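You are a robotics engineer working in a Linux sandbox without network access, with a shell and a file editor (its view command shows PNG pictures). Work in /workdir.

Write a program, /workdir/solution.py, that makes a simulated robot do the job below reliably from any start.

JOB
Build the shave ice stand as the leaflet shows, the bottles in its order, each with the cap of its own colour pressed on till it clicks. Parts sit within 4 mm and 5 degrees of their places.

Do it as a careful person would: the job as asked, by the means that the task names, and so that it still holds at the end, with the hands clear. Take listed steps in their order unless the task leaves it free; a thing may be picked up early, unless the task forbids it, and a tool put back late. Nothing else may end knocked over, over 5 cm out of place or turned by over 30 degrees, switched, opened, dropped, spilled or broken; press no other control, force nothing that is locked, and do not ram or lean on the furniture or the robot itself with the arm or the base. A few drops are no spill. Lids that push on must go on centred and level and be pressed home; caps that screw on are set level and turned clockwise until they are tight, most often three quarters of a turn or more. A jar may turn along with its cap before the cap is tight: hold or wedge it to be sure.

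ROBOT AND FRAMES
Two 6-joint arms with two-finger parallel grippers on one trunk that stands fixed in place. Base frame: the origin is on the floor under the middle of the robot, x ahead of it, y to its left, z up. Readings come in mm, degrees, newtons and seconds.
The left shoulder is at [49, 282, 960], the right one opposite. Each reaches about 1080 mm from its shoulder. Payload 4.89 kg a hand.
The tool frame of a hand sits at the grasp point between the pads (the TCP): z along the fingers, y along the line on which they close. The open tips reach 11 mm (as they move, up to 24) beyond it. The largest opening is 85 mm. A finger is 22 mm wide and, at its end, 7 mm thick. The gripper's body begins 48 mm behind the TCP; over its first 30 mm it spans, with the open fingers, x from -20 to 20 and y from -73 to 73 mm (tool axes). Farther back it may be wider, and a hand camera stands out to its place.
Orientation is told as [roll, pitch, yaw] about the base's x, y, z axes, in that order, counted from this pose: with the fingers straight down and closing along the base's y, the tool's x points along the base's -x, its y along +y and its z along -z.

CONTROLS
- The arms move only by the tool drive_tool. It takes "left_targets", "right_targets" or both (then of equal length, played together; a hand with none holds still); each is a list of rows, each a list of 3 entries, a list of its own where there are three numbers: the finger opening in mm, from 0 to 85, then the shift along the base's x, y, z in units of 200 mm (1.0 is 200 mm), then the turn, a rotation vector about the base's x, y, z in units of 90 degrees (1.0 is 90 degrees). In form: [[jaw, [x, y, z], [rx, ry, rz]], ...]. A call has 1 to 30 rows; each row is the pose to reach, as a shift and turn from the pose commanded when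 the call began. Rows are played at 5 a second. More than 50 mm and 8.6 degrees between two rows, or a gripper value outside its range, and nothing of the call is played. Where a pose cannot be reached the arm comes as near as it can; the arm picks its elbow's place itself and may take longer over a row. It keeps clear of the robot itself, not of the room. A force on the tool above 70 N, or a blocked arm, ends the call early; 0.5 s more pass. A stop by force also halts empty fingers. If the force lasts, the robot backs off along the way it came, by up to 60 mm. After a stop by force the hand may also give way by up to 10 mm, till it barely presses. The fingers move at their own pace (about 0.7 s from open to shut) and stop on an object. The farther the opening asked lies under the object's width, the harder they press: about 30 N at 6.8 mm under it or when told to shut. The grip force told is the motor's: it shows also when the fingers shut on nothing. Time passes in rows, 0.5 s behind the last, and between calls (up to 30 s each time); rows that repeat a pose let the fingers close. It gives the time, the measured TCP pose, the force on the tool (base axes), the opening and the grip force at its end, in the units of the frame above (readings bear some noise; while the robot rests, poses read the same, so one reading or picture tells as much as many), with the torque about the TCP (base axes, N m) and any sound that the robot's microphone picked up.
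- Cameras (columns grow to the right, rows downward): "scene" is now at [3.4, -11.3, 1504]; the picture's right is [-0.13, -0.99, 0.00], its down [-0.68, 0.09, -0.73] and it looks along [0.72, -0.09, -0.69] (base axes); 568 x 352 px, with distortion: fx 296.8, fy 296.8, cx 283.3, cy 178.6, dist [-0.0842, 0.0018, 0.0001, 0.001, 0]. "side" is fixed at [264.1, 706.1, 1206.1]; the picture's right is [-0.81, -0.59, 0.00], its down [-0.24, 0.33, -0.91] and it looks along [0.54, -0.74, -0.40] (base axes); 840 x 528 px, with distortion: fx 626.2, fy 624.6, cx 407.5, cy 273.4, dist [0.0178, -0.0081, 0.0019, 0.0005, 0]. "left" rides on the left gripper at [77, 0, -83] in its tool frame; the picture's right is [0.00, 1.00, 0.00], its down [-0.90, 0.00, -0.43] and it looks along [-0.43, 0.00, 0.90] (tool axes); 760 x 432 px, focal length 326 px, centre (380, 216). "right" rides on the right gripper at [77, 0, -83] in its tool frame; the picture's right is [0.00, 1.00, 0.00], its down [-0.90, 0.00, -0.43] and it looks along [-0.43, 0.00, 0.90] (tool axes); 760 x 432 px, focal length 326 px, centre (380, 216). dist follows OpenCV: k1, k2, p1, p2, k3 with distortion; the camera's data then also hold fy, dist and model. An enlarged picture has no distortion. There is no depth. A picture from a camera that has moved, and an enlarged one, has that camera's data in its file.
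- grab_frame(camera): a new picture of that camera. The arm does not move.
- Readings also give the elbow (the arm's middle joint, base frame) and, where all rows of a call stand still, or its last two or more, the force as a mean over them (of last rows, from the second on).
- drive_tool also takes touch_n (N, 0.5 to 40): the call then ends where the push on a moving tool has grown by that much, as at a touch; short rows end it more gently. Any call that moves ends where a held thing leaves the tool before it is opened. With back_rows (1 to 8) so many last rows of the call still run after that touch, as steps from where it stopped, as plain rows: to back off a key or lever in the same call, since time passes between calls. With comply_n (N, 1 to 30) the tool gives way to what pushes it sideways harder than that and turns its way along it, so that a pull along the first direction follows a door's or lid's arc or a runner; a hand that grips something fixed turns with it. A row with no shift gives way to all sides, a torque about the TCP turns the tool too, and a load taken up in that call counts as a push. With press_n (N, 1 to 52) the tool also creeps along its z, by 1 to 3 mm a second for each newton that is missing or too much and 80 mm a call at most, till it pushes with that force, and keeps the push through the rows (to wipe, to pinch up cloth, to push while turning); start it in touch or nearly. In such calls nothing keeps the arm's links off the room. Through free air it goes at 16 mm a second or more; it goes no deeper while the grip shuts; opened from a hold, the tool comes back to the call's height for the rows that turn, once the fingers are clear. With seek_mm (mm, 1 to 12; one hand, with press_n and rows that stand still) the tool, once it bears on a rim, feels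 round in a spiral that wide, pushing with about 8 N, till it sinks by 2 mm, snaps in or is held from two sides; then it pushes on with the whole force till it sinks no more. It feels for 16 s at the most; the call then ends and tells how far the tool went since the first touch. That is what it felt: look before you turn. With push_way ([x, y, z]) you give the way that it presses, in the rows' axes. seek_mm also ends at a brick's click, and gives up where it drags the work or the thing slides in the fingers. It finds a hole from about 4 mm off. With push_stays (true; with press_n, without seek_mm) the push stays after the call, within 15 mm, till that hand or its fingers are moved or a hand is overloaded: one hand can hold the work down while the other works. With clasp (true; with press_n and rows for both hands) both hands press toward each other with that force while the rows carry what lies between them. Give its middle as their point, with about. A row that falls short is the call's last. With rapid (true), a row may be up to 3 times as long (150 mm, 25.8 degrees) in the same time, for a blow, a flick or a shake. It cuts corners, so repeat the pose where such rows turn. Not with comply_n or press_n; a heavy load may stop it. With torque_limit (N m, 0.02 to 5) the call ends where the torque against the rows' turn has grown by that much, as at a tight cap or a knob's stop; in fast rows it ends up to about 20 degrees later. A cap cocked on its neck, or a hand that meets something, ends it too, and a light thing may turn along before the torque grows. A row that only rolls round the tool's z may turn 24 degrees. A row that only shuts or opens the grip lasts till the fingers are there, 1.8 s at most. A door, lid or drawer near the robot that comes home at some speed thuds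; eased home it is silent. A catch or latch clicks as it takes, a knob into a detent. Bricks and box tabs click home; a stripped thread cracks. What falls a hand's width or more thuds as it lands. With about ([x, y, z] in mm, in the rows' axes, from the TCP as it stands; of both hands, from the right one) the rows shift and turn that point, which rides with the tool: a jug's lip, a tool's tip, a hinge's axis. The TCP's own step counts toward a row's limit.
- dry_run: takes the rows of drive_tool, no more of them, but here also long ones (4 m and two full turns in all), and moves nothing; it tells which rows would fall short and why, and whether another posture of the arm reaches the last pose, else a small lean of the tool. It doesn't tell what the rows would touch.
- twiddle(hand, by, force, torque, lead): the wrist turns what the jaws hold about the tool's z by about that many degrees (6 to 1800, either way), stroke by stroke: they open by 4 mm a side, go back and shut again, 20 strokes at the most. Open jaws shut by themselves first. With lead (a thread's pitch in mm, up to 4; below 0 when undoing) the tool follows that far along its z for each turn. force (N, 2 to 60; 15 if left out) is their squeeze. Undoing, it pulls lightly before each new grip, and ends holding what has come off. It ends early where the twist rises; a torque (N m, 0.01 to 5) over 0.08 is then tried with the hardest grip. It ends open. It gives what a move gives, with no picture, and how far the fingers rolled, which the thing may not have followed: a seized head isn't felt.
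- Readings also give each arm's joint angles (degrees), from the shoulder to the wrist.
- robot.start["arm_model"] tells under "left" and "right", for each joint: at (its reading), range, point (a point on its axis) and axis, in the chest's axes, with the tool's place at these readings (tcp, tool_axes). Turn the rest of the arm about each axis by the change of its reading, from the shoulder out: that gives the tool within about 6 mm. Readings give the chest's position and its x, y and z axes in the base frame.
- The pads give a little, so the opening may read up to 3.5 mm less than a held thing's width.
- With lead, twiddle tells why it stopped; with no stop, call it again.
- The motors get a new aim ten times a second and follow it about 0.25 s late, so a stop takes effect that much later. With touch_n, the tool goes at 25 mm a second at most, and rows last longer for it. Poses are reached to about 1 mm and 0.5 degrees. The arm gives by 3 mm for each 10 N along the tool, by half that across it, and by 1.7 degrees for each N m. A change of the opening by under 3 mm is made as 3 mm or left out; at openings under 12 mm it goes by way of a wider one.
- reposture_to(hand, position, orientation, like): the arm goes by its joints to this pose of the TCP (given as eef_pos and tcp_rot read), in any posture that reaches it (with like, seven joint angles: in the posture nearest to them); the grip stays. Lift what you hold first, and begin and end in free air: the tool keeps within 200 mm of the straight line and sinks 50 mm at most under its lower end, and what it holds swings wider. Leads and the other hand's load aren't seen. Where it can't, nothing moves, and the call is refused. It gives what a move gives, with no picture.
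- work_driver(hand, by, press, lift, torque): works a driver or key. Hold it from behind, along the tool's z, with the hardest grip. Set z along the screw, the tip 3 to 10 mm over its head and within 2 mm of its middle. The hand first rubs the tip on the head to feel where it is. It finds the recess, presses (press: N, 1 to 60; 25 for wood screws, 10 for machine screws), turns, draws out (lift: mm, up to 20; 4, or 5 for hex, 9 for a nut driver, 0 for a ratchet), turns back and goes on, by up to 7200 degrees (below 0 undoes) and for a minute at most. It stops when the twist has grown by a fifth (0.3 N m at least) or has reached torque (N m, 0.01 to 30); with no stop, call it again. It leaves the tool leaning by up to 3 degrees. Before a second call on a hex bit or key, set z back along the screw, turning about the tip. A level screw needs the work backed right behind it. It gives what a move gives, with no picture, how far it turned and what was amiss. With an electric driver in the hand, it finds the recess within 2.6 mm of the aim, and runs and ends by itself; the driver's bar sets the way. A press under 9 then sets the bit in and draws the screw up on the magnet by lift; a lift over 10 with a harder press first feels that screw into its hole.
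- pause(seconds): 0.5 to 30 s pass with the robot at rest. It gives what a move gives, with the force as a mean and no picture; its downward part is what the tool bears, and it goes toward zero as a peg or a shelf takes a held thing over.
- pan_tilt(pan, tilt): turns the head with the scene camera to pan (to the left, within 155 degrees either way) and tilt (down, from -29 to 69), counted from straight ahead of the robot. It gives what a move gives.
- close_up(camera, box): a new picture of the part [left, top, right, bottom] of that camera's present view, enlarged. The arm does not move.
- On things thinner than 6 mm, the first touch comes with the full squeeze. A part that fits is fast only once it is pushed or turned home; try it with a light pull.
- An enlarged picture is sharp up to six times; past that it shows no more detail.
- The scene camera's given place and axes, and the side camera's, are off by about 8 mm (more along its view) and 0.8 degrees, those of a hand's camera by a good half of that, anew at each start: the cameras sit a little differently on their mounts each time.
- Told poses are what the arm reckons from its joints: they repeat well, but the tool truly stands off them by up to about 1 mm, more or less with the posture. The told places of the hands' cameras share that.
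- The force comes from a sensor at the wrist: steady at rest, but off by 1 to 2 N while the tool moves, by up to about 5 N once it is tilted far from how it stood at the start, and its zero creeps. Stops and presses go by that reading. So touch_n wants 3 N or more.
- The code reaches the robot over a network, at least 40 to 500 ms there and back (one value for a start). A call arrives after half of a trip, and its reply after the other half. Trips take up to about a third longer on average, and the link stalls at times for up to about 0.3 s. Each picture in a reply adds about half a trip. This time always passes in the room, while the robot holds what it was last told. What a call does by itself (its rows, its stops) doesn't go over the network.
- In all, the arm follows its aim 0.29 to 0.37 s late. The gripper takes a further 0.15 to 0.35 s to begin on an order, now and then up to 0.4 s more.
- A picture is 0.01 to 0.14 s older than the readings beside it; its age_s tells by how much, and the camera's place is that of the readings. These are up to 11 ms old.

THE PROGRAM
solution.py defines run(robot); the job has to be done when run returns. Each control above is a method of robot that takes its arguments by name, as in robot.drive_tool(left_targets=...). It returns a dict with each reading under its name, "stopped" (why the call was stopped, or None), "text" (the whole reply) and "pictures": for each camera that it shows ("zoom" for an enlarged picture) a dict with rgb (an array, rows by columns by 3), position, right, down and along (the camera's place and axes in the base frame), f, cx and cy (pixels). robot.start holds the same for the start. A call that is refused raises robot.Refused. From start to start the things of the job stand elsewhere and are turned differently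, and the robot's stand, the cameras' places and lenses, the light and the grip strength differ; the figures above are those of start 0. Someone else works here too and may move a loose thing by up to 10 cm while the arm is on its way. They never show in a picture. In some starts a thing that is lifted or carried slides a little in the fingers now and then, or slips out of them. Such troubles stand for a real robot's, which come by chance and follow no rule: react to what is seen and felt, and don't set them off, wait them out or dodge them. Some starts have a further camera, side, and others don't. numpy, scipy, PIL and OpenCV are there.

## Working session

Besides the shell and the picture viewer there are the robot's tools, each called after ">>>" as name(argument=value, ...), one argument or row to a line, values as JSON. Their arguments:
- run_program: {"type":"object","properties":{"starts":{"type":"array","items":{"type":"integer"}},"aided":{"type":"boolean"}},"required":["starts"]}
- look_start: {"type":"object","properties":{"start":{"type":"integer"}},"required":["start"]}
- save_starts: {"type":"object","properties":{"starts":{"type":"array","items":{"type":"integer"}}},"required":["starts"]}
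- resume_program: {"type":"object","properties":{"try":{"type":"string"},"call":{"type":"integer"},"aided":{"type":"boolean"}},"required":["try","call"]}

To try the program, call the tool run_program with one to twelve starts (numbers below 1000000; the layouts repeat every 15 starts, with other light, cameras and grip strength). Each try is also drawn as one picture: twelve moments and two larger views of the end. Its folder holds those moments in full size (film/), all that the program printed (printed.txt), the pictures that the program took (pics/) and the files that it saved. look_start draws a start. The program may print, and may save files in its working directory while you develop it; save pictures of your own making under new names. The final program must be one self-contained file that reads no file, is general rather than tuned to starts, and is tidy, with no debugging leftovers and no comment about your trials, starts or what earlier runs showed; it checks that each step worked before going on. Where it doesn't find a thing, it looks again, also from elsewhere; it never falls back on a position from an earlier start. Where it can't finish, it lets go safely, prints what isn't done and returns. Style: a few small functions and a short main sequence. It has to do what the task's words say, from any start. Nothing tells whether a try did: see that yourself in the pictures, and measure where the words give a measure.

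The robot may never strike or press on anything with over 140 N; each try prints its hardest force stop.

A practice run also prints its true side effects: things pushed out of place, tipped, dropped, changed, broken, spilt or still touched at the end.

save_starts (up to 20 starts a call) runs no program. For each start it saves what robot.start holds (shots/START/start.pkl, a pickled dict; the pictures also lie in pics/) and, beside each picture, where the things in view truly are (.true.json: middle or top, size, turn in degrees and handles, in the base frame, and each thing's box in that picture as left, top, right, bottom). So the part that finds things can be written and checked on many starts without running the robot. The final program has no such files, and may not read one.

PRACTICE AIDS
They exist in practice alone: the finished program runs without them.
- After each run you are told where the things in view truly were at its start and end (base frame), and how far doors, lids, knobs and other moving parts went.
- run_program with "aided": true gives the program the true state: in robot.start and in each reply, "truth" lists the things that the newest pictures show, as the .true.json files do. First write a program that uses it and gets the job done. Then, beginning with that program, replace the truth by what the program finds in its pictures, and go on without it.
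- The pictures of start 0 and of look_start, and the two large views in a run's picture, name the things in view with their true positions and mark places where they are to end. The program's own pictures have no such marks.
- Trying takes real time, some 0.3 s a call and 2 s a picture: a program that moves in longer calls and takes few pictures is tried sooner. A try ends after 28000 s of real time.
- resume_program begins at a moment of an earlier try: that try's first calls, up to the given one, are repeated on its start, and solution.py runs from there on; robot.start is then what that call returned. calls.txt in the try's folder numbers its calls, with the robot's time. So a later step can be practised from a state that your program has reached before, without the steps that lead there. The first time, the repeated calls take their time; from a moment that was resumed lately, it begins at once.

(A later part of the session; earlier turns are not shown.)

View /workdir/runs/014_start48/sheet.png

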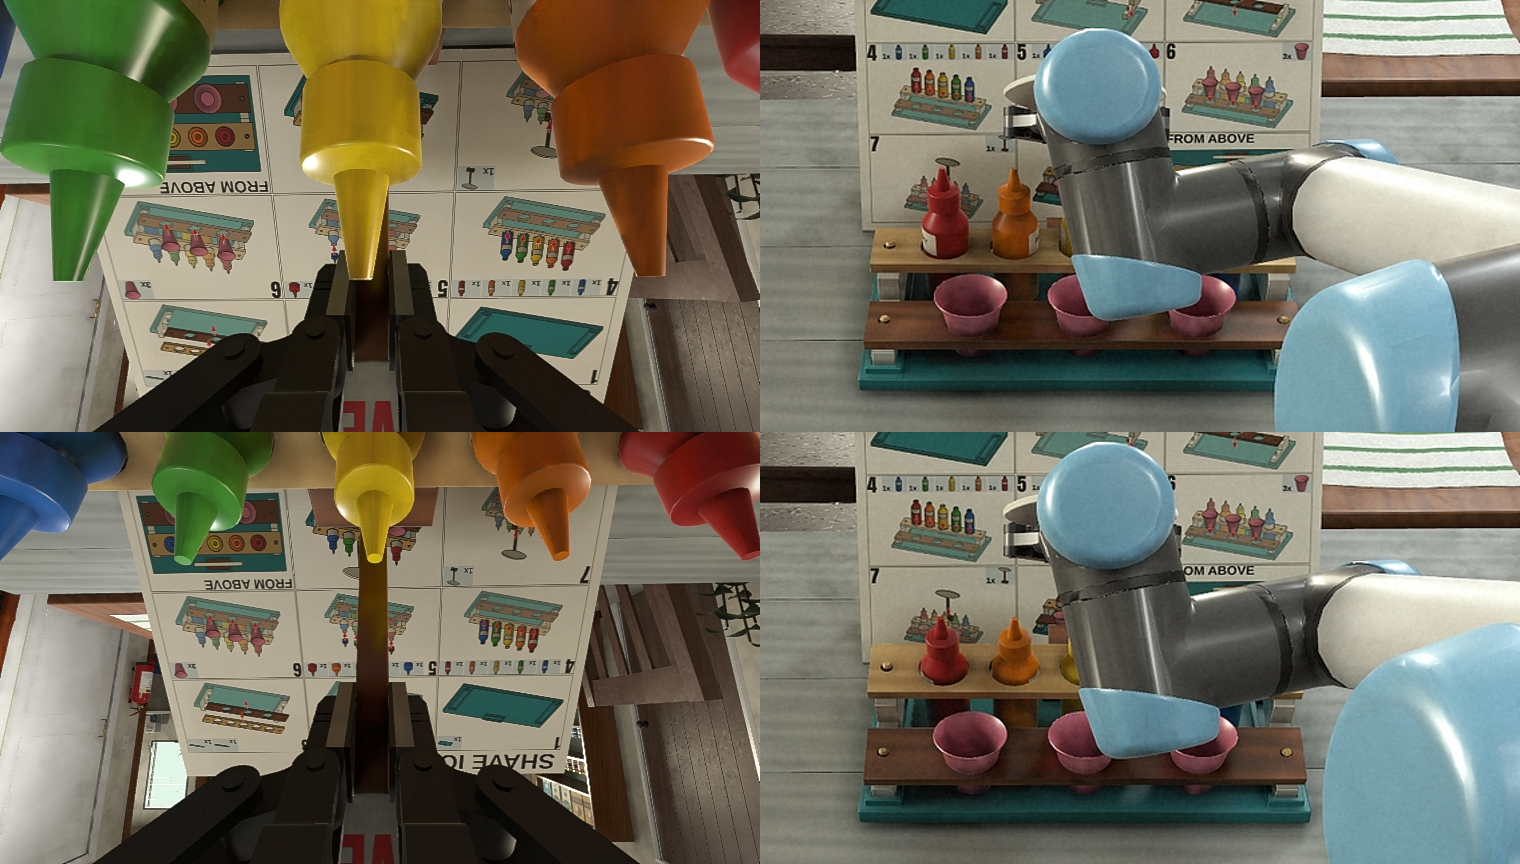

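```bash
cd /workdir && ls && wc -l src/* && cat src/f_robot.py
```

```text
S.pkl
S2.pkl
S3.pkl
__pycache__
brief.sh
build.sh
chk.py
dims.py
ed.py
exp1.py
exp2.py
geo0.py
kin.py
lib.py
m2.py
m3.py
metro.py
mkresume.py
mont.py
pics
runs
see.py
shots
showlog.py
solution.py
src
src_v1
src_v3
start0
t1.py
t10.py
t11.py
t12.py
t13.py
t14.py
t15.py
t16.py
t17.py
t2.py
t3.py
t4.py
t5.py
t6.py
t7.py
t8.py
t9.py
truth.py
v
  207 src/a_geometry.py
  106 src/b_parts.py
  108 src/c_arm.py
  426 src/d_vision.py
  287 src/e_plan.py
   87 src/f_robot.py
  197 src/g_world.py
  271 src/h_job.py
   86 src/y_dev.py
 1775 total


# ---------------------------------------------------------------- driving an arm

def tool_pose(hand, place, heading=0, tilt=0, spin=0):
    """A pose given for the left hand, mirrored if it is for the right."""
    side = SIDE[hand]
    return shift(np.multiply(place, (1, side, 1))) @ turn(Z, side * heading) @ turn(Y, -tilt) @ turn(Z, side * spin) @ FINGERS_DOWN


class Arm:
    def __init__(self, robot, hand):
        self.robot, self.hand, self.reading = robot, hand, robot.start
        self.jaw, self.camera, self.clicked = 85.0, Camera(), False
        self.held = None    # the part in the hand, with its pose in the tool frame

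    def read(self, name):
        return self.reading[f"{self.hand}_{name}"]

    @property
    def pose(self):
        rotation = Rotation.from_euler("xyz", self.read("tcp_rot"), degrees=True)
        return shift(self.read("eef_pos")) @ turn(rotation.as_rotvec(degrees=True)) @ FINGERS_DOWN

    @property
    def empty(self):
        return self.read("width") < self.jaw + 1 and self.read("grasp_force") < 3

    def above(self, tool):
        return self.pose[2, 3] - tool[2, 3]

    def look(self):
        data = self.robot.grab_frame(camera=self.hand)["pictures"][self.hand]
        keep(data, self)  #DEV
        return Picture(data, self.camera, self.pose, self.read("width"))

    def play(self, poses, **options):
        """Drives through the poses. Returns whether a touch that was asked for ended the move."""
        start = self.pose
        for rows in np.array_split(poses, len(poses) // 29 + 1):
            targets = [[float(self.jaw), (offset / 200).tolist(), (rotation / 90).tolist()]
                       for offset, rotation in (difference(start, pose) for pose in rows)]
            try:
                self.reading, start = self.robot.drive_tool(**{f"{self.hand}_targets": targets}, **options), rows[-1]
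            except self.robot.Refused as refusal:
                raise Setback(f"a move was refused: {refusal}")
            trace(self, options)  #DEV
            self.clicked |= bool(re.search(r"heard:.*(snap|click)", self.reading["text"]))
            if self.held and (self.empty or "left the tool" in str(self.reading["stopped"])):
                self.held = None
                raise Setback("it slipped out of the fingers")
            if self.reading["stopped"]:
                if not options or "blocked" in self.reading["stopped"]:
                    raise Setback(self.reading["stopped"])
                return True
        return False

    def glide(self, *targets, step=25.0, **options):
        """Goes straight to each target in turn."""
        poses = [self.pose]
        for target in targets:
            offset, rotation = difference(poses[-1], target)
            poses += list(line(poses[-1], target, int(max(norm(offset) / step, norm(rotation) / 5)) + 1))
        return self.play(poses[1:] + poses[-1:], **options)

    def swing(self, postures):
        """Follows a route of postures, starting and ending gently."""
        joints = np.vstack([np.linspace(a, b, 80) for a, b in zip(postures, postures[1:])])
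        poses = forward(self.hand, joints)[0]
        turns = Rotation.from_matrix(poses[1:, :3, :3] @ poses[:-1, :3, :3].transpose(0, 2, 1)).magnitude()
        effort = np.r_[0, np.cumsum(np.maximum(norm(np.diff(poses[:, :3, 3], axis=0), axis=1) / 40, np.degrees(turns) / 7.5))]
        count = int(effort[-1] * (1.2 if self.held else 1)) + 4
        speeds = np.minimum(np.minimum(np.arange(1, count + 1), np.arange(count, 0, -1)), 3)
        marks = np.r_[np.cumsum(speeds) / speeds.sum(), 1] * effort[-1]
        self.play(forward(self.hand, np.transpose([np.interp(marks, effort, column) for column in joints.T]))[0])

    def set_jaw(self, opening):
        self.jaw = float(np.clip(opening, 0, 85))
        self.play([self.pose])

    def press(self, force, **options):
        self.play([self.pose] * 14, press_n=force, push_way=[0, 0, -1], **options)

    def let_go(self, opening, retreat):
        self.held = None
        self.set_jaw(opening)
        self.glide(shift(retreat * 0.1) @ self.pose, shift(retreat) @ self.pose, step=15)
```

```bash
cd /workdir && cat src/h_job.py
```

```text
# ---------------------------------------------------------------- picking and placing

NOZZLE_GAP, CAP_SHOULDER = 16.0, 16.9
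MOST_MOVES = 90


def confirm(job, part, pictures):
    """Fits a loose part to a close picture, or finds it there anew. Returns whether it was where it was thought."""
    sure, pose = refined(job, part, pictures, ON_A_SURFACE)
    pose = nearest_spin(part.kind, pose, part.pose)
    note("confirm", round(sure, 2), np.r_[difference(part.pose, pose)].round(1))  #DEV
    if sure < SURE:
        rival = find(part, pictures, job.known(part))
        note("  rival", round(rival[0], 2))  #DEV
        if rival[0] > max(SURE, sure + 0.1):
            sure, pose = rival
    stayed = sure > DOUBTFUL and norm(np.r_[difference(part.pose, pose)] * [1, 1, 1, 0.6, 0.6, 0.6]) < 6
    part.pose = pose if sure > DOUBTFUL else None
    return stayed


def anything_gone(job, pictures, but):
    """Whether a part near the camera is plainly not where it was."""
    for part in job.known(but):
        if part.kind not in (LEAFLET, BLOCK) and norm(part.middle - pictures[0].eye) < 420:
            tints = skin_tints(part, pictures, job.known())
            if len(tints) > 20 and tints.mean() < 0.08 and edge_share([part], pictures, job.known()) < 0.5:
                note("gone?", part, len(tints), tints.mean())  #DEV
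                return True
    return False


def hover(job, part, move):
    """Brings the open hand near the part for a close look. Returns the tool pose that grips it, if the plan still holds."""
    arm, planned = job.arms[move.hand], part.pose
    arm.jaw = move.grip.opening
    travel(job, arm, shift(move.approach) @ move.pick)
    pictures = [arm.look()]
    stayed = confirm(job, part, pictures)
    job.shaken = part.pose is None or anything_gone(job, pictures, part)
    show(pictures[0], job.known())  #DEV
    return part.pose @ inv(planned) @ move.pick if stayed and not job.shaken else None


def pick_up(job, part, move, tool):
    arm, grip = job.arms[move.hand], move.grip
    arm.glide(shift(move.approach) @ tool, tool, step=8, touch_n=6)
    if norm(arm.pose[:3, 3] - tool[:3, 3]) > 3.5:
        arm.glide(shift(move.approach) @ arm.pose)
        raise Setback("the hand met something")
    arm.set_jaw(12 if grip.cost >= LOOSE else grip.width - 8)
    if arm.empty or arm.read("width") > grip.width + 4:
        arm.let_go(grip.opening, move.approach)
        raise Setback("the grip missed")
    off_aim = np.r_[difference(np.eye(4), inv(arm.pose) @ tool)] * [1, 0, 1, 0, 1, 0]
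    arm.held, part.pose = part.at(twist(off_aim) @ inv(grip.pose)), None
    rises = shift(np.outer([28, 45, 70], Z)) @ tool
    free = clearance(move.hand, inverse(move.hand, rises), grip.width, job.known(), arm.held) > 1.5
    arm.glide(rises[free.argmax()], step=10)


def measure_in_hand(job, arm, pictures):
    """Sees how the part now lies in the fingers; it may have slid down or turned between the pads."""
    tool, best = arm.pose, (0.25, arm.held.pose)
    was = arm.held.pose  #DEV
    snug, loose = doubt((3, 0.5, 0.3), (0.3, 4, 0.3), tool @ turn(Y, -38)), doubt((6, 0.5, 6), (0.3, 8, 0.3), tool)
    for k, (tilt, drop) in enumerate([(0, 0), *itertools.product((0, -12, 12, -25, 25), (0, 8, 16))]):
        carried = arm.held.at(shift(-drop * Z) @ tool @ turn(Y, tilt) @ arm.held.pose)
        fit({carried: loose if k else snug}, pictures, job.known(), (6, 4, 2, 1, 0.7))
        share = edge_share([carried], pictures, job.known()) - 0.07 * (k > 0)
        best = max(best, (share, inv(tool) @ carried.pose), key=lambda match: match[0])
        if best[0] > 0.86:
            break
    arm.held.pose = nearest_spin(arm.held.kind, best[1], arm.held.pose)
    note("in hand", k, round(best[0], 2), np.r_[difference(was, arm.held.pose)].round(1))  #DEV
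    show(pictures[0], job.known() + [arm.held.at(tool @ arm.held.pose)])  #DEV


def aim(job, part, move):
    """The tool pose that puts the held part where the move is to end, from one picture of both."""
    arm = job.arms[move.hand]
    if move.grip.cost >= LOOSE:
        return move.place
    pictures = [arm.look()]
    if not (part.kind is SIGN and move.is_seat):
        measure_in_hand(job, arm, pictures)
    carried = arm.held.at(arm.pose @ arm.held.pose)
    goal = nearest_spin(part.kind, move.goal, carried.pose)
    if move.is_seat:
        was = part.host.pose  #DEV
        share = track_stand(job, pictures, job.known() + [carried])
        note("host", round(share, 2), np.r_[difference(was, part.host.pose)].round(1))  #DEV
        if share < DOUBTFUL:
            raise Setback("the stand is not where it was")
        goal = seat_of(part, carried.pose)
    show(pictures[0], job.known() + [carried])  #DEV
    tool = goal @ inv(arm.held.pose)
    postures = inverse(arm.hand, line(arm.pose, tool, 6), slack=4)
    if clearance(arm.hand, postures, move.grip.width + 2, job.known()).min() < -2:
        raise Setback("it has slid too far in the fingers")
    return tool


def lower(arm, tool, entry):
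    """Lowers the held part till it touches. Returns how far short of the tool pose that was."""
    if arm.above(tool) > entry + 4:
        arm.glide(shift(Z * max(arm.above(tool), entry + 10)) @ tool, shift(Z * (entry + 5)) @ tool)
    if arm.above(tool) < 12 or not arm.glide(shift(Z * max(entry - 10, 0)) @ tool, step=2, touch_n=5):
        arm.glide(shift(-3 * Z) @ tool, step=3, touch_n=5)
    note("short by", (arm.pose[:3, 3] - tool[:3, 3]).round(1))  #DEV
    return arm.above(tool)


def insert(job, part, move):
    """Puts the held part into its seat. Where it catches on a rim, it feels for the way in."""
    arm, entry, enough = job.arms[move.hand], ENTRY[part.kind], 5 if part.kind is CAP else 2.5
    for _ in range(3):
        if part.kind is SIGN:    # lower down, the bottles hide its foot
            measure_in_hand(job, arm, [arm.look()])
            arm.glide(shift(Z * (entry + 20)) @ move.goal @ inv(arm.held.pose), step=10)
        tool = aim(job, part, move)
        tool = spoil(tool, part)  #DEV
        if lower(arm, tool, entry) < enough:
            return
        if part.kind is not CUP:
            arm.press(12, seek_mm=4)
            note("felt", (arm.pose[:3, 3] - tool[:3, 3]).round(1))  #DEV
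            if 2.5 < arm.above(tool) < entry - 4:
                arm.glide(shift(-Z * (arm.above(tool) + 3)) @ arm.pose, step=3, touch_n=8)
        if arm.clicked or arm.above(aim(job, part, move)) < enough:
            return
        arm.glide(shift(Z * (standoff(part.kind, True) - arm.above(tool))) @ arm.pose, step=8)
    raise Setback("it doesn't go in")


def check_seated(job, arm, part):
    """Whether a part that the hand has just left sits in its seat, with nothing amiss around it."""
    pictures = [arm.look()]
    track_stand(job, pictures, job.known())
    sure, pose = refined(job, part, pictures, UNSEATED_DOUBT)
    note("after", round(sure, 2), (moved(pose, part.kind.middle) - moved(seat_of(part, pose), part.kind.middle)).round(1), difference(seat_of(part, pose), pose)[1].round(1), "clicked" * arm.clicked)  #DEV
    show(pictures[0], job.known())  #DEV
    return sure > DOUBTFUL and sits(part, pose, within=4) and not anything_gone(job, pictures, part)


def put_down(job, part, move):
    arm = job.arms[move.hand]
    travel(job, arm, shift(Z * standoff(part.kind, move.is_seat)) @ move.place)
    if move.is_seat:
        insert(job, part, move)
    else:
        lower(arm, aim(job, part, move), 0)
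    pose = arm.pose @ arm.held.pose
    arm.let_go(move.grip.opening, move.retreat)
    if move.is_seat:
        part.pose, part.done = part.host.pose @ part.seat, arm.clicked or part.kind is not CAP
        job.shaken = not check_seated(job, arm, part)
    else:
        part.pose, pictures = nearest_spin(part.kind, move.goal, pose), [arm.look()]
        confirm(job, part, pictures)
        job.shaken = part.pose is None
        show(pictures[0], job.known())  #DEV


def press_home(job, cap, move):
    """Presses a cap that sits on its bottle, with the fingers on either side of its nozzle, till it clicks."""
    arm = job.arms[move.hand]
    ends = moved(move.place, np.array([(x, 0, fingertips(NOZZLE_GAP)) for x in (-11, 11)]))
    contact = ends[0] + (ends[1] - ends[0]) * np.clip(0.5 + (ends[0, 2] - ends[1, 2]), 0, 1)
    tool = shift(moved(cap.host.pose @ cap.seat, Z * CAP_SHOULDER) - contact) @ move.place
    arm.jaw = NOZZLE_GAP
    travel(job, arm, shift(35 * Z) @ tool)
    lower(arm, tool, 0)
    for force in (30, 52):
        if not arm.clicked:
            arm.press(force)
    cap.presses += 1
    cap.done = arm.clicked or cap.presses > 2
    arm.let_go(move.grip.opening, move.retreat)
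    if not arm.clicked:
        raise Setback("no click was heard")
    job.shaken = not check_seated(job, arm, cap)


def free_hand(job, move):
    """After a setback, puts what the hand still holds back where it came from, and draws the hand back."""
    arm = job.arms[move.hand]
    with suppress(Setback):
        if arm.held:
            arm.glide(shift(20 * Z) @ arm.pose, step=10)
            travel(job, arm, shift(30 * Z) @ move.pick)
    with suppress(Setback):
        if arm.held:
            arm.glide(shift(Z * (TABLE - arm.pose[2, 3])) @ arm.pose, step=2, touch_n=4)
    with suppress(Setback):
        if arm.jaw < move.grip.opening:
            arm.let_go(move.grip.opening, move.approach if arm.held else 70 * Z)


# ---------------------------------------------------------------- the job

def choose(job, parts):
    """The nearest of the parts that can be moved on, with its move; else a thing that is in the way of one."""
    parts = sorted((part for part in parts if part.pose is not None), key=lambda part: 0 if sits(part, part.pose) else part.middle[0])
    for part in parts:
        move = next_move(part, job.ground, job.known(part))
        if move:
            return part, move
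    for part in parts:
        others = [other for other in job.loose() if other is not part]
        wanted = next_move(part, job.ground, [thing for thing in job.known(part) if thing not in others])
        for other in in_the_way(wanted, others) if wanted else ():
            move = next_move(other, job.ground, job.known(other), shun=part.middle)
            if move:
                return other, move
    return None, None


def carry_out(job, part, move):
    note("==", part, move.hand, move.grip.width, round(move.grip.cost, 1), "seat" if move.is_seat else "stop", angle_between(move.pick[:3, 2], -Z).round(), angle_between(move.place[:3, 2], -Z).round())  #DEV
    job.arms[move.hand].clicked = False
    try:
        if part.kind is CAP and sits(part, part.pose, within=5):
            press_home(job, part, move)
        elif (tool := hover(job, part, move)) is not None:
            pick_up(job, part, move, tool)
            put_down(job, part, move)
        else:
            distrust(part, move)
            note("!! moved")  #DEV
    except Setback as setback:
        print(f"{part}: {setback}")
        note("!!", setback)  #DEV
        job.shaken = True
        distrust(part, move)
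        free_hand(job, move)


def build(job):
    """Works through the leaflet's steps, and ends once a look at the whole table shows nothing left to do."""
    just_looked, idle = True, 0
    for _ in range(MOST_MOVES):
        snapshot(job)  #DEV
        waiting = next((parts for step in job.steps if (parts := [part for part in step if not part.done])), [])
        part, move = (None, None) if job.shaken else choose(job, waiting)
        if move:
            carry_out(job, part, move)
            just_looked, idle = False, 0
        elif just_looked and (not waiting or idle > 1):
            return
        else:
            with suppress(Setback):
                review(job)
            job.shaken, just_looked, idle = False, True, idle + 1


def run(robot):
    job = Job(robot)
    for _ in range(3):
        if resume(job): break  #DEV
        with suppress(Setback):
            survey(job)
            break
    if job.ground is not None:
        build(job)
    with suppress(Setback):
        park(job)
    missing = [str(part) for part in job.parts if not part.done]
    print("Not done: " + ", ".join(missing) if missing else "The stand is built.")
```

```bash
cd /workdir && cat src/g_world.py src/e_plan.py
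```

```text
# ---------------------------------------------------------------- knowing what is where

PARKED = (400, 560, 1100)
LOOKOUTS = [((620, 330, 1110), 0, 10), ((760, 420, 1060), 0, 0, -70), ((840, 330, 1040), 0, 8),
            ((760, 60, 1040), -25, 20), ((760, -20, 1020), -25, 5, 95)]
MORE_LOOKOUTS = [((600, 100, 1000), -20, 25), ((780, 560, 1040), 10, 10, 60), ((930, 420, 1020), 0, 25, 120),
                 ((940, 130, 1040), -20, 25, -110), ((860, 40, 1060), -25, 15, 150)]
STAND_DOUBT = doubt((1.5, 1.5, 0.15), (0.02, 0.02, 0.08))
SEATED_DOUBT = doubt((0.15, 0.15, 0.05), (0.05, 0.05, 0.05))
UNSEATED_DOUBT = doubt((0.6, 0.6, 2), (1.5, 1.5, 1.5))
DOUBTFUL = 0.35


class Job:
    def __init__(self, robot):
        self.arms = {hand: Arm(robot, hand) for hand in SIDE}
        self.base, self.leaflet, self.sign = Part(BASE, "teal"), Part(LEAFLET, "printed"), Part(SIGN, "brown")
        self.bottle_rail, self.cup_rail = Part(BOTTLE_RAIL, "tan"), Part(CUP_RAIL, "brown")
        self.bottles, self.caps = ([Part(kind, colour) for colour in FLAVOURS] for kind in (BOTTLE, CAP))
        self.cups, self.blocks = [Part(CUP, "pink") for _ in range(3)], [Part(BLOCK, "white") for _ in range(2)]
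        self.things = [self.base, self.bottle_rail, self.cup_rail, self.leaflet, self.sign,
                       *self.bottles, *self.cups, *self.blocks, *self.caps]
        self.steps = [self.blocks, [self.cup_rail], [self.bottle_rail], self.bottles, self.caps, self.cups, [self.sign]]
        self.parts = [part for step in self.steps for part in step]
        self.ground = None    # the outline of the table as far as things have been seen on it
        self.shaken = False    # whether things may have moved unseen

    def known(self, but=None):
        return [thing for thing in self.things if thing.pose is not None and thing is not but]

    def seated(self):
        return [part for part in self.parts if part.done]

    def loose(self):
        return [part for part in self.parts if part.pose is not None and not part.done]


def swing_to(job, arm, target):
    postures = route(arm.hand, arm.pose, target, max(arm.jaw, arm.read("width")), job.known(), arm.held, low=bool(arm.held))
    if postures is None:
        raise Setback("no free way")
    arm.swing(postures)
    if norm(arm.pose[:3, 3] - target[:3, 3]) > 8:
        raise Setback("the arm fell short")


def park(job, but=None):
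    for arm in job.arms.values():
        rest = tool_pose(arm.hand, PARKED)
        if arm is not but and norm(arm.pose[:3, 3] - rest[:3, 3]) > 20:
            swing_to(job, arm, rest)


def travel(job, arm, target):
    """Takes the hand, and what it holds, to a pose by a free way. The other arm gets out of the way first."""
    park(job, but=arm)
    swing_to(job, arm, target)


def tour(job, lookouts):
    pictures = []
    for arm in sorted(job.arms.values(), key=lambda arm: -arm.pose[0, 3]):
        for k, lookout in enumerate(lookouts):
            travel(job, arm, tool_pose(arm.hand, *lookout))
            if k == 0:
                arm.set_jaw(85)
            pictures.append(arm.look())
    return pictures


def calibrate(job, pictures):
    """Finds the base and the rails, and from them how the cameras sit on the hands."""
    for reaches in ((16, 12, 8, 5, 3), (4, 2.5, 1.5, 1, 1)):
        marks = [mark.at(find(mark, pictures, [])[1]) for mark in (job.base, job.bottle_rail, job.cup_rail)]
        marks = [mark for mark in marks if mark.pose is not None]
        fit({**dict.fromkeys(marks, ON_A_SURFACE), **{arm.camera: ON_A_MOUNT for arm in job.arms.values()}}, pictures, marks, reaches)
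    note("cameras", [np.r_[difference(np.eye(4), arm.camera.pose)] for arm in job.arms.values()])  #DEV


def seat_of(part, near):
    return nearest_spin(part.kind, part.host.pose @ part.seat, near)


def sits(part, pose, within=3.2):
    """Whether this pose is the part's seat."""
    if part.host is None or part.host.pose is None:
        return False
    seat = seat_of(part, pose)
    return norm(moved(pose, part.kind.middle) - moved(seat, part.kind.middle)) < within and norm(difference(seat, pose)[1]) < 1.3 * within


def settle(job):
    """Puts the stand level on the table again and each seated part within the play of its seat."""
    ahead = unit(job.base.pose[:3, 0] * (1, 1, 0))
    job.base.pose = frame(ahead, np.cross(Z, ahead), Z, [*job.base.pose[:2, 3], TABLE])
    for part in job.seated():
        seat = part.host.pose @ part.seat
        offset = (part.middle - moved(seat, part.kind.middle)) * (1, 1, 0)
        part.pose = shift(unit(offset) * min(norm(offset), 0.3 if part.kind is CAP else 1.2)) @ seat


def track_stand(job, pictures, scenery):
    """Fits the base and all that sits in it to the pictures. Returns how well they bear it out."""
    fit({job.base: STAND_DOUBT, **dict.fromkeys(job.seated(), SEATED_DOUBT)}, pictures, scenery, (5, 3, 1.5, 1))
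    settle(job)
    return edge_share([job.base] + job.seated(), pictures, scenery)


def refined(job, part, pictures, freedom):
    """The belief in a part's pose, and that pose, once it is fitted to the pictures."""
    probe = part.at(part.pose)
    fit({probe: freedom}, pictures, job.known(part), (5, 3, 1.5, 1))
    return belief(probe, pictures, job.known(part)), probe.pose


def relocate(job, thing, pose):
    """Gives a thing a new pose. What sits in the base goes along with it."""
    for part in job.seated() if thing is job.base else ():
        part.pose = pose @ inv(thing.pose) @ part.pose
    if thing.kind in (BOTTLE_RAIL, CUP_RAIL) and pose[2, 2] < 0:    # a rail has no wrong side
        pose = pose @ shift(Z * RAIL_THICKNESS) @ turn(X, 180)
    thing.pose = pose
    thing.done = sits(thing, pose) and (thing.done or thing.kind is not CAP)
    if thing.done:
        thing.pose = nearest_spin(thing.kind, pose, thing.host.pose @ thing.seat)


def update(job, pictures):
    """Checks each thing against the pictures and searches them for those that are not where they were."""
    if job.base.pose is not None:
        track_stand(job, pictures, job.known())
    suspects = [thing for thing in job.things if thing.pose is None]
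    for thing in job.known(job.leaflet):
        if not (thing.kind is BLOCK and job.cup_rail.done):
            in_seat = sits(thing, thing.pose, within=8)
            sure, pose = refined(job, thing, pictures, UNSEATED_DOUBT if in_seat else ON_A_SURFACE)
            note("  check", thing, round(sure, 2), (moved(pose, thing.kind.middle) - thing.middle).round(1), difference(nearest_spin(thing.kind, thing.pose, pose), pose)[1].round(1), thing.done)  #DEV
            if sure > (DOUBTFUL if in_seat else SURE):
                relocate(job, thing, pose)
            else:
                suspects.append(thing)
                thing.pose = thing.pose if thing.done or thing is job.base else None
    for thing in sorted(suspects, key=job.things.index):
        sure, pose = find(thing, pictures, [] if thing is job.base else job.known(thing), thorough=True)
        if sure < SURE and thing.host and thing.host.pose is not None:
            sure, pose = best_fit(thing, [thing.host.pose @ thing.seat], pictures, job.known(thing), UNSEATED_DOUBT)
        if sure > SURE:
            relocate(job, thing, pose)
        note("  search", thing, round(sure, 2), None if pose is None else (moved(pose, thing.kind.middle).round(), pose[:3, 2].round(1)), thing.done)  #DEV
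    if job.base.pose is not None:
        settle(job)
    for picture in pictures: show(picture, job.known())  #DEV


def review(job, pictures=None):
    """Looks the whole table over, and from further places if a thing is missing. Returns the pictures."""
    pictures = pictures or tour(job, LOOKOUTS)
    update(job, pictures)
    if len(job.known()) < len(job.things):
        pictures += tour(job, MORE_LOOKOUTS)
        update(job, pictures)
    return pictures


def read_order(job, pictures):
    """The bottles' colours from left to right, as the leaflet's view from above shows them."""
    dots = moved(job.leaflet.pose, LEAFLET_DOTS[:, None] + level(oval(3, 3, count=8), 0)[:, (0, 2, 1)])
    votes = np.array([[tints_at(dot, colour, pictures, job.known()).sum() for colour in FLAVOURS] for dot in dots])
    note("votes", votes.round().astype(int).tolist())  #DEV
    places, order = linear_sum_assignment(-votes)
    if np.sum(votes[places, order] > 4) < 4:
        raise Setback("the leaflet can't be read")
    return order


def assign_seats(job, order):
    seats = [(job.cup_rail, job.base, (0, SOCKET_Y - PEG_Y, PLATE_TOP + LOW_STEP)),
             (job.bottle_rail, job.base, (0, SOCKET_Y + PEG_Y, PLATE_TOP + HIGH_STEP)), (job.sign, job.base, (0, SIGN_Y, PLATE_TOP))]
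    seats += [(block, job.base, (x, SOCKET_Y, PLATE_TOP)) for block, x in zip(job.blocks, (-SOCKET_X, SOCKET_X))]
    seats += [(job.bottles[k], job.bottle_rail, ((place - 2) * BOTTLE_PITCH, 0, -HIGH_STEP)) for place, k in enumerate(order)]
    seats += [(cap, bottle, Z * (NECK_TOP - CAP_DEPTH)) for cap, bottle in zip(job.caps, job.bottles)]
    seats += [(cup, job.cup_rail, ((place - 1) * CUP_PITCH, 0, -LOW_STEP)) for place, cup in enumerate(job.cups)]
    for part, host, offset in seats:
        part.host, part.seat = host, shift(offset)


def survey(job):
    """Finds all things, reads the leaflet and gives each part its seat."""
    pictures = tour(job, LOOKOUTS)
    calibrate(job, pictures)
    pictures = review(job, pictures)
    if job.base.pose is None or job.leaflet.pose is None:
        raise Setback("the base or the leaflet was not found")
    assign_seats(job, read_order(job, pictures))
    job.ground = cv2.convexHull(np.float32([thing.middle[:2] for thing in job.known()]))


# ---------------------------------------------------------------- grips

PLAY = 12.0     # the fingers open this much wider than the part
HOVER = 95.0    # they start and end their straight way this far from it
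LOOSE = 6.0     # from this cost on, a grip lets the part turn and is good only for bringing it nearer
ENTRY = {BLOCK: 7.5, BOTTLE_RAIL: 14.6, CUP_RAIL: 14.6, BOTTLE: 54, CAP: CAP_DEPTH, CUP: 29, SIGN: 10}


def standoff(kind, is_seat):
    """How high above its place a carried part stops to be looked at."""
    return 22 + is_seat * (ENTRY[kind] + 33 * (kind is SIGN))


def slanted_cap_pinch(angle):
    """A level pinch of a lying cap that is not square to it."""
    axis = CAP.rests[0][:3, :3].T @ turn(Z, angle)[:3, 0]
    spans = (CAP.corners - 9 * Z) @ axis
    return 9 * Z + axis * (spans.max() + spans.min()) / 2, axis, round(np.ptp(spans)), LOOSE + abs(angle) / 15, (8, 5, 2)


PINCHES = {  # a point between the pads, the closing axis, the width, the cost, how far the tips pass the point
    BLOCK: [((0, 17, 32), X, 18, 0, (14, 7)), ((0, 35, 35), Y, 66, 1.5, (9, 4)), ((0, 17, 22), Z, 44.7, 3, (6, 2))],
    BOTTLE_RAIL: [((x, 0, 5), Y, 54, abs(x) / 30, (3, 0.5, -2)) for x in (-60, -30, 0, 30, 60)],
    CUP_RAIL: [((x, 0, 5), Y, 54, abs(x) / 30, (3, 0.5, -2)) for x in (-60, -30, 0, 30, 60)],
    BOTTLE: [((0, 0, 73), X, 38, 0, (11,)), ((0, 0, 105), X, 19, 0.8, (6,)), ((0, 0, 40), X, 38, 2, (11, 5))],
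    CAP: [((0, 0, 9), X, 26, 0, (7, 4))]
    + [slanted_cap_pinch(angle) for angle in (-80, -60, -40, -20, 20, 40, 60, 80)],
    CUP: [((0, 0, 57), X, 57.5, 0, (18, 13, 8)), ((0, 0, 22), X, 39, 4, (6,))],
    SIGN: [((0, 0, z), axis, width, cost, (19, 14, 9, 4)) for z in (70, 105, 124) for axis, width, cost in ((X, 11.8, 0), (Y, 7.3, 2))]
    + [((0, 0, 40), X, 11.8, 3, (9, 4)), ((0, 0, 10), X, 60, 4, (6, 1)), ((0, 0, 10), Y, 25.6, 4, (6, 1)), ((0, 0, 168), Y, 7.4, 5, (4,))]}


@dataclass(eq=False)
class Grip:
    pose: np.ndarray    # the tool in the part's frame
    width: float
    cost: float

    @property
    def opening(self):
        return min(self.width + PLAY, 85)


@lru_cache(maxsize=None)
def grips(kind):
    """All ways to hold a kind of part in which the open hand is clear of it."""
    found = []
    for point, axis, width, cost, depths in PINCHES[kind]:
        down = unit(np.cross(axis, np.cross(axis, Z + X / 1000)))
        angles = range(0, 190 if kind.spins > 2 and cost < LOOSE else 360, 10)
        for angle, side, depth, aside in itertools.product(angles, (1, -1), depths, (0, -4, 4) if kind is CAP else (0,)):
            y, z = side * axis, turn(axis, angle)[:3, :3] @ down
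            pose = frame(np.cross(y, z), y, z, point) @ shift((aside, 0, depth - fingertips(width)))
            grip = Grip(pose, width, cost + (depths[0] - depth) / 10 + abs(aside) / 5)
            balls = hand_balls(round(grip.opening))
            if np.all(kind.distance(moved(grip.pose, balls[:, :3])) > balls[:, 3] + 1):
                found.append(grip)
    return found


def spins(kind):
    return turn(Z, np.arange(kind.spins) * 360 / kind.spins)


def nearest_spin(kind, goal, pose):
    """The goal, turned about its upright as the part's symmetry allows, so that it is nearest to the pose."""
    relative, period = goal[:3, :3].T @ pose[:3, :3], 360 / kind.spins if kind.spins <= 2 else 0.01
    angle = np.degrees(np.arctan2(relative[1, 0] - relative[0, 1], relative[0, 0] + relative[1, 1]))
    return goal @ turn(Z, period * round(angle / period))


# ---------------------------------------------------------------- keeping clear

def gaps(centres, radii, obstacles, most=30.0):
    """The least gap of each set of balls to the table and the obstacles."""
    gap = np.minimum(centres[..., 2] - TABLE - radii + 1, most)
    radii = np.broadcast_to(radii, gap.shape)
    for part in obstacles:
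        box = moved(part.pose, part.kind.corners)
        near = centres[..., 2] - radii < box[:, 2].max() + most
        near[near] = (abs(centres[near] - (box.max(0) + box.min(0)) / 2) - radii[near, None] < np.ptp(box, axis=0) / 2 + most).all(1)
        gap[near] = np.minimum(gap[near], part.distance(centres[near]) - radii[near])
    return gap.min(-1)


def clearance(hand, joints, jaw, obstacles, held=None):
    """The least gap in each posture, with a margin that grows with the size of a link; below 0 if out of reach."""
    result, reached = np.full(len(joints), -3.0), np.isfinite(joints[:, 0])
    if reached.any():
        load = np.zeros((0, 4)) if held is None else level(moved(held.pose, held.kind.cloud), 0)
        centres, radii = robot_balls(hand, joints[reached], jaw, load)
        lens = moved(forward(hand, joints[reached])[0], np.array([[82, 0, -95]]))
        own = (norm(centres[:, :27] - lens, axis=-1) - radii[:27] - 25).min(1)
        result[reached] = np.where(own > 0, gaps(centres, radii * 1.12, obstacles), -3)
    return result


def line(start, end, count):
    offset, rotation = difference(start, end)
    return np.array([stepped(start, offset * share, rotation * share) for share in np.linspace(0, 1, count + 1)[1:]])


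def way_in(hand, tool, jaw, obstacles):
    """The offset from which the open hand comes straight to this pose, or None."""
    for way in unit(np.array([Z - tool[:3, 2], Z, -tool[:3, 2]])):
        if clearance(hand, inverse(hand, line(tool, shift(way * HOVER) @ tool, 10)), jaw, obstacles).min() > 1.5:
            return way * HOVER
    return None


def waypoints(hand, ends, low):
    """Postures by which a way between two others may lead. Low ones stay well behind the table's edge."""
    poses = forward(hand, np.linspace(*ends, 5))[0]
    drawn = lambda pose, rise, back: shift(Z * rise - unit(pose[:3, 3] - shoulder(hand)) * (1, 1, 0) * back) @ pose
    found = [drawn(pose, *step) for pose in poses[::4] for step in ((35, 0), (80, 0), (140, 0), (60, 70), (140, 90), (220, 120))]
    for pose, rise, back in itertools.product(poses, range(5, 190, 25), (0, 60, 130)) if low else ():
        if back == 0 or pose[0, 3] - back > 680:
            found.append(drawn(pose, poses[::4, 2, 3].min() + rise - pose[2, 3], back))
    high = [np.r_[posture[0], 15, 85, 115, 90, roll] for posture in ends for roll in ends[:, 5]]
    return np.vstack([inverse(hand, np.array(found)), high])


def route(hand, start, end, jaw, obstacles, held, low=False, margin=20.0):
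    """Postures between which the arm can swing clear of everything, from one tool pose to another."""
    ends = np.array([inverse(hand, pose, slack=6) for pose in (start, end)])
    if np.isnan(ends).any():
        return None
    nodes = np.vstack([ends, waypoints(hand, ends, low)])
    room = clearance(hand, nodes, jaw, obstacles, held)
    usable = (room > 0.6 * margin) | (np.arange(len(nodes)) < 2)
    nodes, room = nodes[usable], room[usable]
    heights = (forward(hand, nodes)[0][:, 2, 3] - TABLE) * low
    lengths = norm((nodes[:, None] - nodes) * [1.5, 1.5, 1, 0.5, 0.5, 0.2], axis=-1) + 4
    dearness = 1 + ((heights[:, None] + heights) / 300) ** 2
    checked = set()
    while True:
        before = dijkstra(lengths * dearness, indices=0, return_predecessors=True)[1]
        if before[1] < 0:
            return route(hand, start, end, jaw, obstacles, held, low, margin / 2) if margin > 6 else None
        path = [1]
        while path[0]:
            path.insert(0, before[path[0]])
        for a, b in zip(path, path[1:]):
            if (a, b) not in checked:
                checked.add((a, b))
                shares = np.linspace(0, 1, int(lengths[a, b] / 1.5) + 4)
                needed = np.minimum(margin, np.minimum(room[a] + shares * 40, room[b] + (1 - shares) * 40) - 1)
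                if np.any(clearance(hand, nodes[a] + np.outer(shares, nodes[b] - nodes[a]), jaw, obstacles, held) < needed):
                    lengths[a, b] = 0
                    break
        else:
            return nodes[path]


# ---------------------------------------------------------------- choosing a move

@dataclass(eq=False)
class Station:
    """A pose of a part, with the best tool pose and its cost for each hand and each grip."""
    pose: np.ndarray
    tools: np.ndarray
    costs: np.ndarray
    is_seat: bool = False


def effort(hand, tools, opening, rise, obstacles):
    """How awkward the tool poses are; infinite where the hand has no room or can't rise from there."""
    joints = inverse(hand, tools) + 0 * inverse(hand, shift(Z * rise) @ tools)
    sunk = shift(Z * (fingertips(opening - PLAY) - fingertips(opening)))
    gap = clearance(hand, inverse(hand, tools @ sunk) + 0 * joints, opening, obstacles)
    slant = (angle_between(tools[:, :3, 2], -Z) / 55) ** 2 + 3 * tools[:, 2, 1] ** 2
    return np.where(gap > 1.8, slant + (18 / joints[:, 2]) ** 2 + (joints[:, 5] / 190) ** 4 + 2 / np.maximum(gap, 1), np.inf)


def station(kind, pose, obstacles, is_seat=False):
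    choices = grips(kind)
    loose = np.array([grip.cost >= LOOSE for grip in choices])
    tools = pose @ spins(kind)[:, None] @ np.array([grip.pose for grip in choices])
    tools[:, loose] = nearest_spin(kind, pose, heading_of(pose) @ kind.rests[0]) @ np.array([grip.pose for grip in choices])[loose]
    allowed = (tools[..., 2, 2] < 0.05) & (~loose | (np.arange(kind.spins) == 0)[:, None] & (abs(pose[2, 2]) < 0.9))
    openings, costs = np.array([grip.opening for grip in choices]), np.full((2,) + allowed.shape, np.inf)
    for (h, hand), opening in itertools.product(enumerate(SIDE), set(openings)):
        some = allowed & (openings == opening)
        costs[h][some] = effort(hand, tools[some], opening, standoff(kind, is_seat) + 3, obstacles)
    return Station(pose, tools[costs.argmin(1), np.arange(len(choices))], costs.min(1), is_seat)


def heading_of(pose):
    """The turn about the vertical that gives a lying part its direction."""
    return turn(Z, np.degrees(np.arctan2(pose[0, 2], -pose[1, 2])))


@dataclass(eq=False)
class Move:
    """One pick and place: the tool poses at both ends and the offsets from which the open hand comes to them."""
    hand: str
    grip: Grip
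    pick: np.ndarray
    place: np.ndarray
    approach: np.ndarray
    retreat: np.ndarray
    is_seat: bool
    cost: float

    @property
    def goal(self):
        return self.place @ inv(self.grip.pose)


def best_move(kind, start, end, obstacles, hands=tuple(SIDE)):
    """The cheapest move between two stations for which all the ways are free, or None."""
    choices = grips(kind)
    costs = start.costs + end.costs + [grip.cost for grip in choices]
    for h, g in np.transpose(np.unravel_index(np.argsort(costs, axis=None)[:12], costs.shape)):
        hand, grip, pick, place = list(SIDE)[h], choices[g], start.tools[h, g], end.tools[h, g]
        if not np.isfinite(costs[h, g]) or hand not in hands:
            continue
        ways = [way_in(hand, tool, grip.opening, obstacles + [Part(kind, pose=at.pose)]) for tool, at in ((pick, start), (place, end))]
        lifted = [shift(Z * rise) @ tool for tool, rise in ((pick, 25), (place, standoff(kind, end.is_seat)))]
        if all(way is not None for way in ways) and route(hand, *lifted, grip.width, obstacles, Part(kind, pose=inv(grip.pose))) is not None:
            return Move(hand, grip, pick, place, *ways, end.is_seat, costs[h, g])
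    return None


def free_spots(kind, ground, obstacles, shun=None):
    """The roomiest place on either side of the known ground, within easy reach; none near the one to shun."""
    grid = np.array([(x, y, TABLE + 8) for x in range(500, 1000, 15) for y in range(-700, 700, 15)], float)
    grid = grid[[cv2.pointPolygonTest(ground, tuple(point[:2]), True) > 25 for point in grid]]
    room = np.min([part.distance(grid) for part in obstacles], axis=0)
    room -= norm(kind.corners[:, :2], axis=1).max()
    merit = np.minimum(room, 80) - abs(grid[:, 0] - 720) / 6 - 1000 * (room < 12)
    if shun is not None:
        merit -= np.maximum(300 - norm(grid - shun, axis=1), 0)
    picks = [np.argmax(merit - abs(grid[:, 1] - y) / 5) for y in (-350, 0, 300)]
    return [grid[k] * (1, 1, 0) + Z * TABLE for k in sorted(set(picks)) if room[k] >= 12]


def stopovers(kind, rests, ground, obstacles, shun=None):
    """Stations on the table where a part can be put down to be taken anew."""
    for spot, rest in itertools.product(free_spots(kind, ground, obstacles, shun), rests):
        for angle in range(0, 360 // (kind.spins if abs(rest[2, 2]) > 0.99 else 1), 30):
            yield station(kind, shift(spot) @ turn(Z, angle) @ rest, obstacles)


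def next_move(part, ground, obstacles, shun=None):
    """The move to the part's seat; where no grip suits both ends, to the best stopover. None if it is hemmed in.

    With a place to shun, the part is only taken away from there.
    """
    kind = part.kind
    here = station(kind, part.pose, obstacles)
    here.costs += part.distrust
    if not np.isfinite(here.costs).any():
        return None
    own = np.array([grip.cost for grip in grips(kind)])
    leg = lambda a, b: np.min(a.costs + b.costs + own) + norm(a.pose[:3, 3] - b.pose[:3, 3]) / 300
    onward = lambda stop: 5 / (1 + np.isfinite(stop.costs).mean())
    if shun is None:
        seat = station(kind, part.host.pose @ part.seat, obstacles, is_seat=True)
        direct = best_move(kind, here, seat, obstacles)
        if direct or not np.isfinite(seat.costs).any():
            return direct
        onward = lambda stop, ease=onward: min(leg(stop, seat), 20 + ease(stop))
    as_it_lies = shift(3 * Z) @ kind.resting(shift(-part.pose[:3, 3]) @ part.pose)
    for rests in (kind.rests[:2], kind.falls[:1], [as_it_lies]):
        for stop in sorted(stopovers(kind, rests, ground, obstacles, shun), key=lambda stop: leg(here, stop) + onward(stop))[:6]:
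            move = best_move(kind, here, stop, obstacles)
            if move:
                return move
    return None


def distrust(part, move):
    """Makes the grip of a move that failed, and those like it, dearer for this part."""
    axes = np.array([grip.pose[:3, :3] for grip in grips(part.kind)])
    likeness = np.exp(-np.sum((axes - move.grip.pose[:3, :3]) ** 2, axis=(1, 2)) / 0.3)
    part.distrust = part.distrust + np.outer([1.5 if hand == move.hand else 0.75 for hand in SIDE], likeness)


def in_the_way(move, things):
    """Those of the things that the open hand would meet at either end of a move."""
    tools = np.vstack([line(shift(way) @ tool, tool, 8) for tool, way in ((move.pick, move.approach), (move.place, move.retreat))])
    postures = inverse(move.hand, tools[:16 if move.is_seat else 8])
    room = lambda obstacles: clearance(move.hand, postures, move.grip.opening, obstacles)
    return [thing for thing in things if np.any(room([thing]) < np.minimum(room([]), 4))]
```

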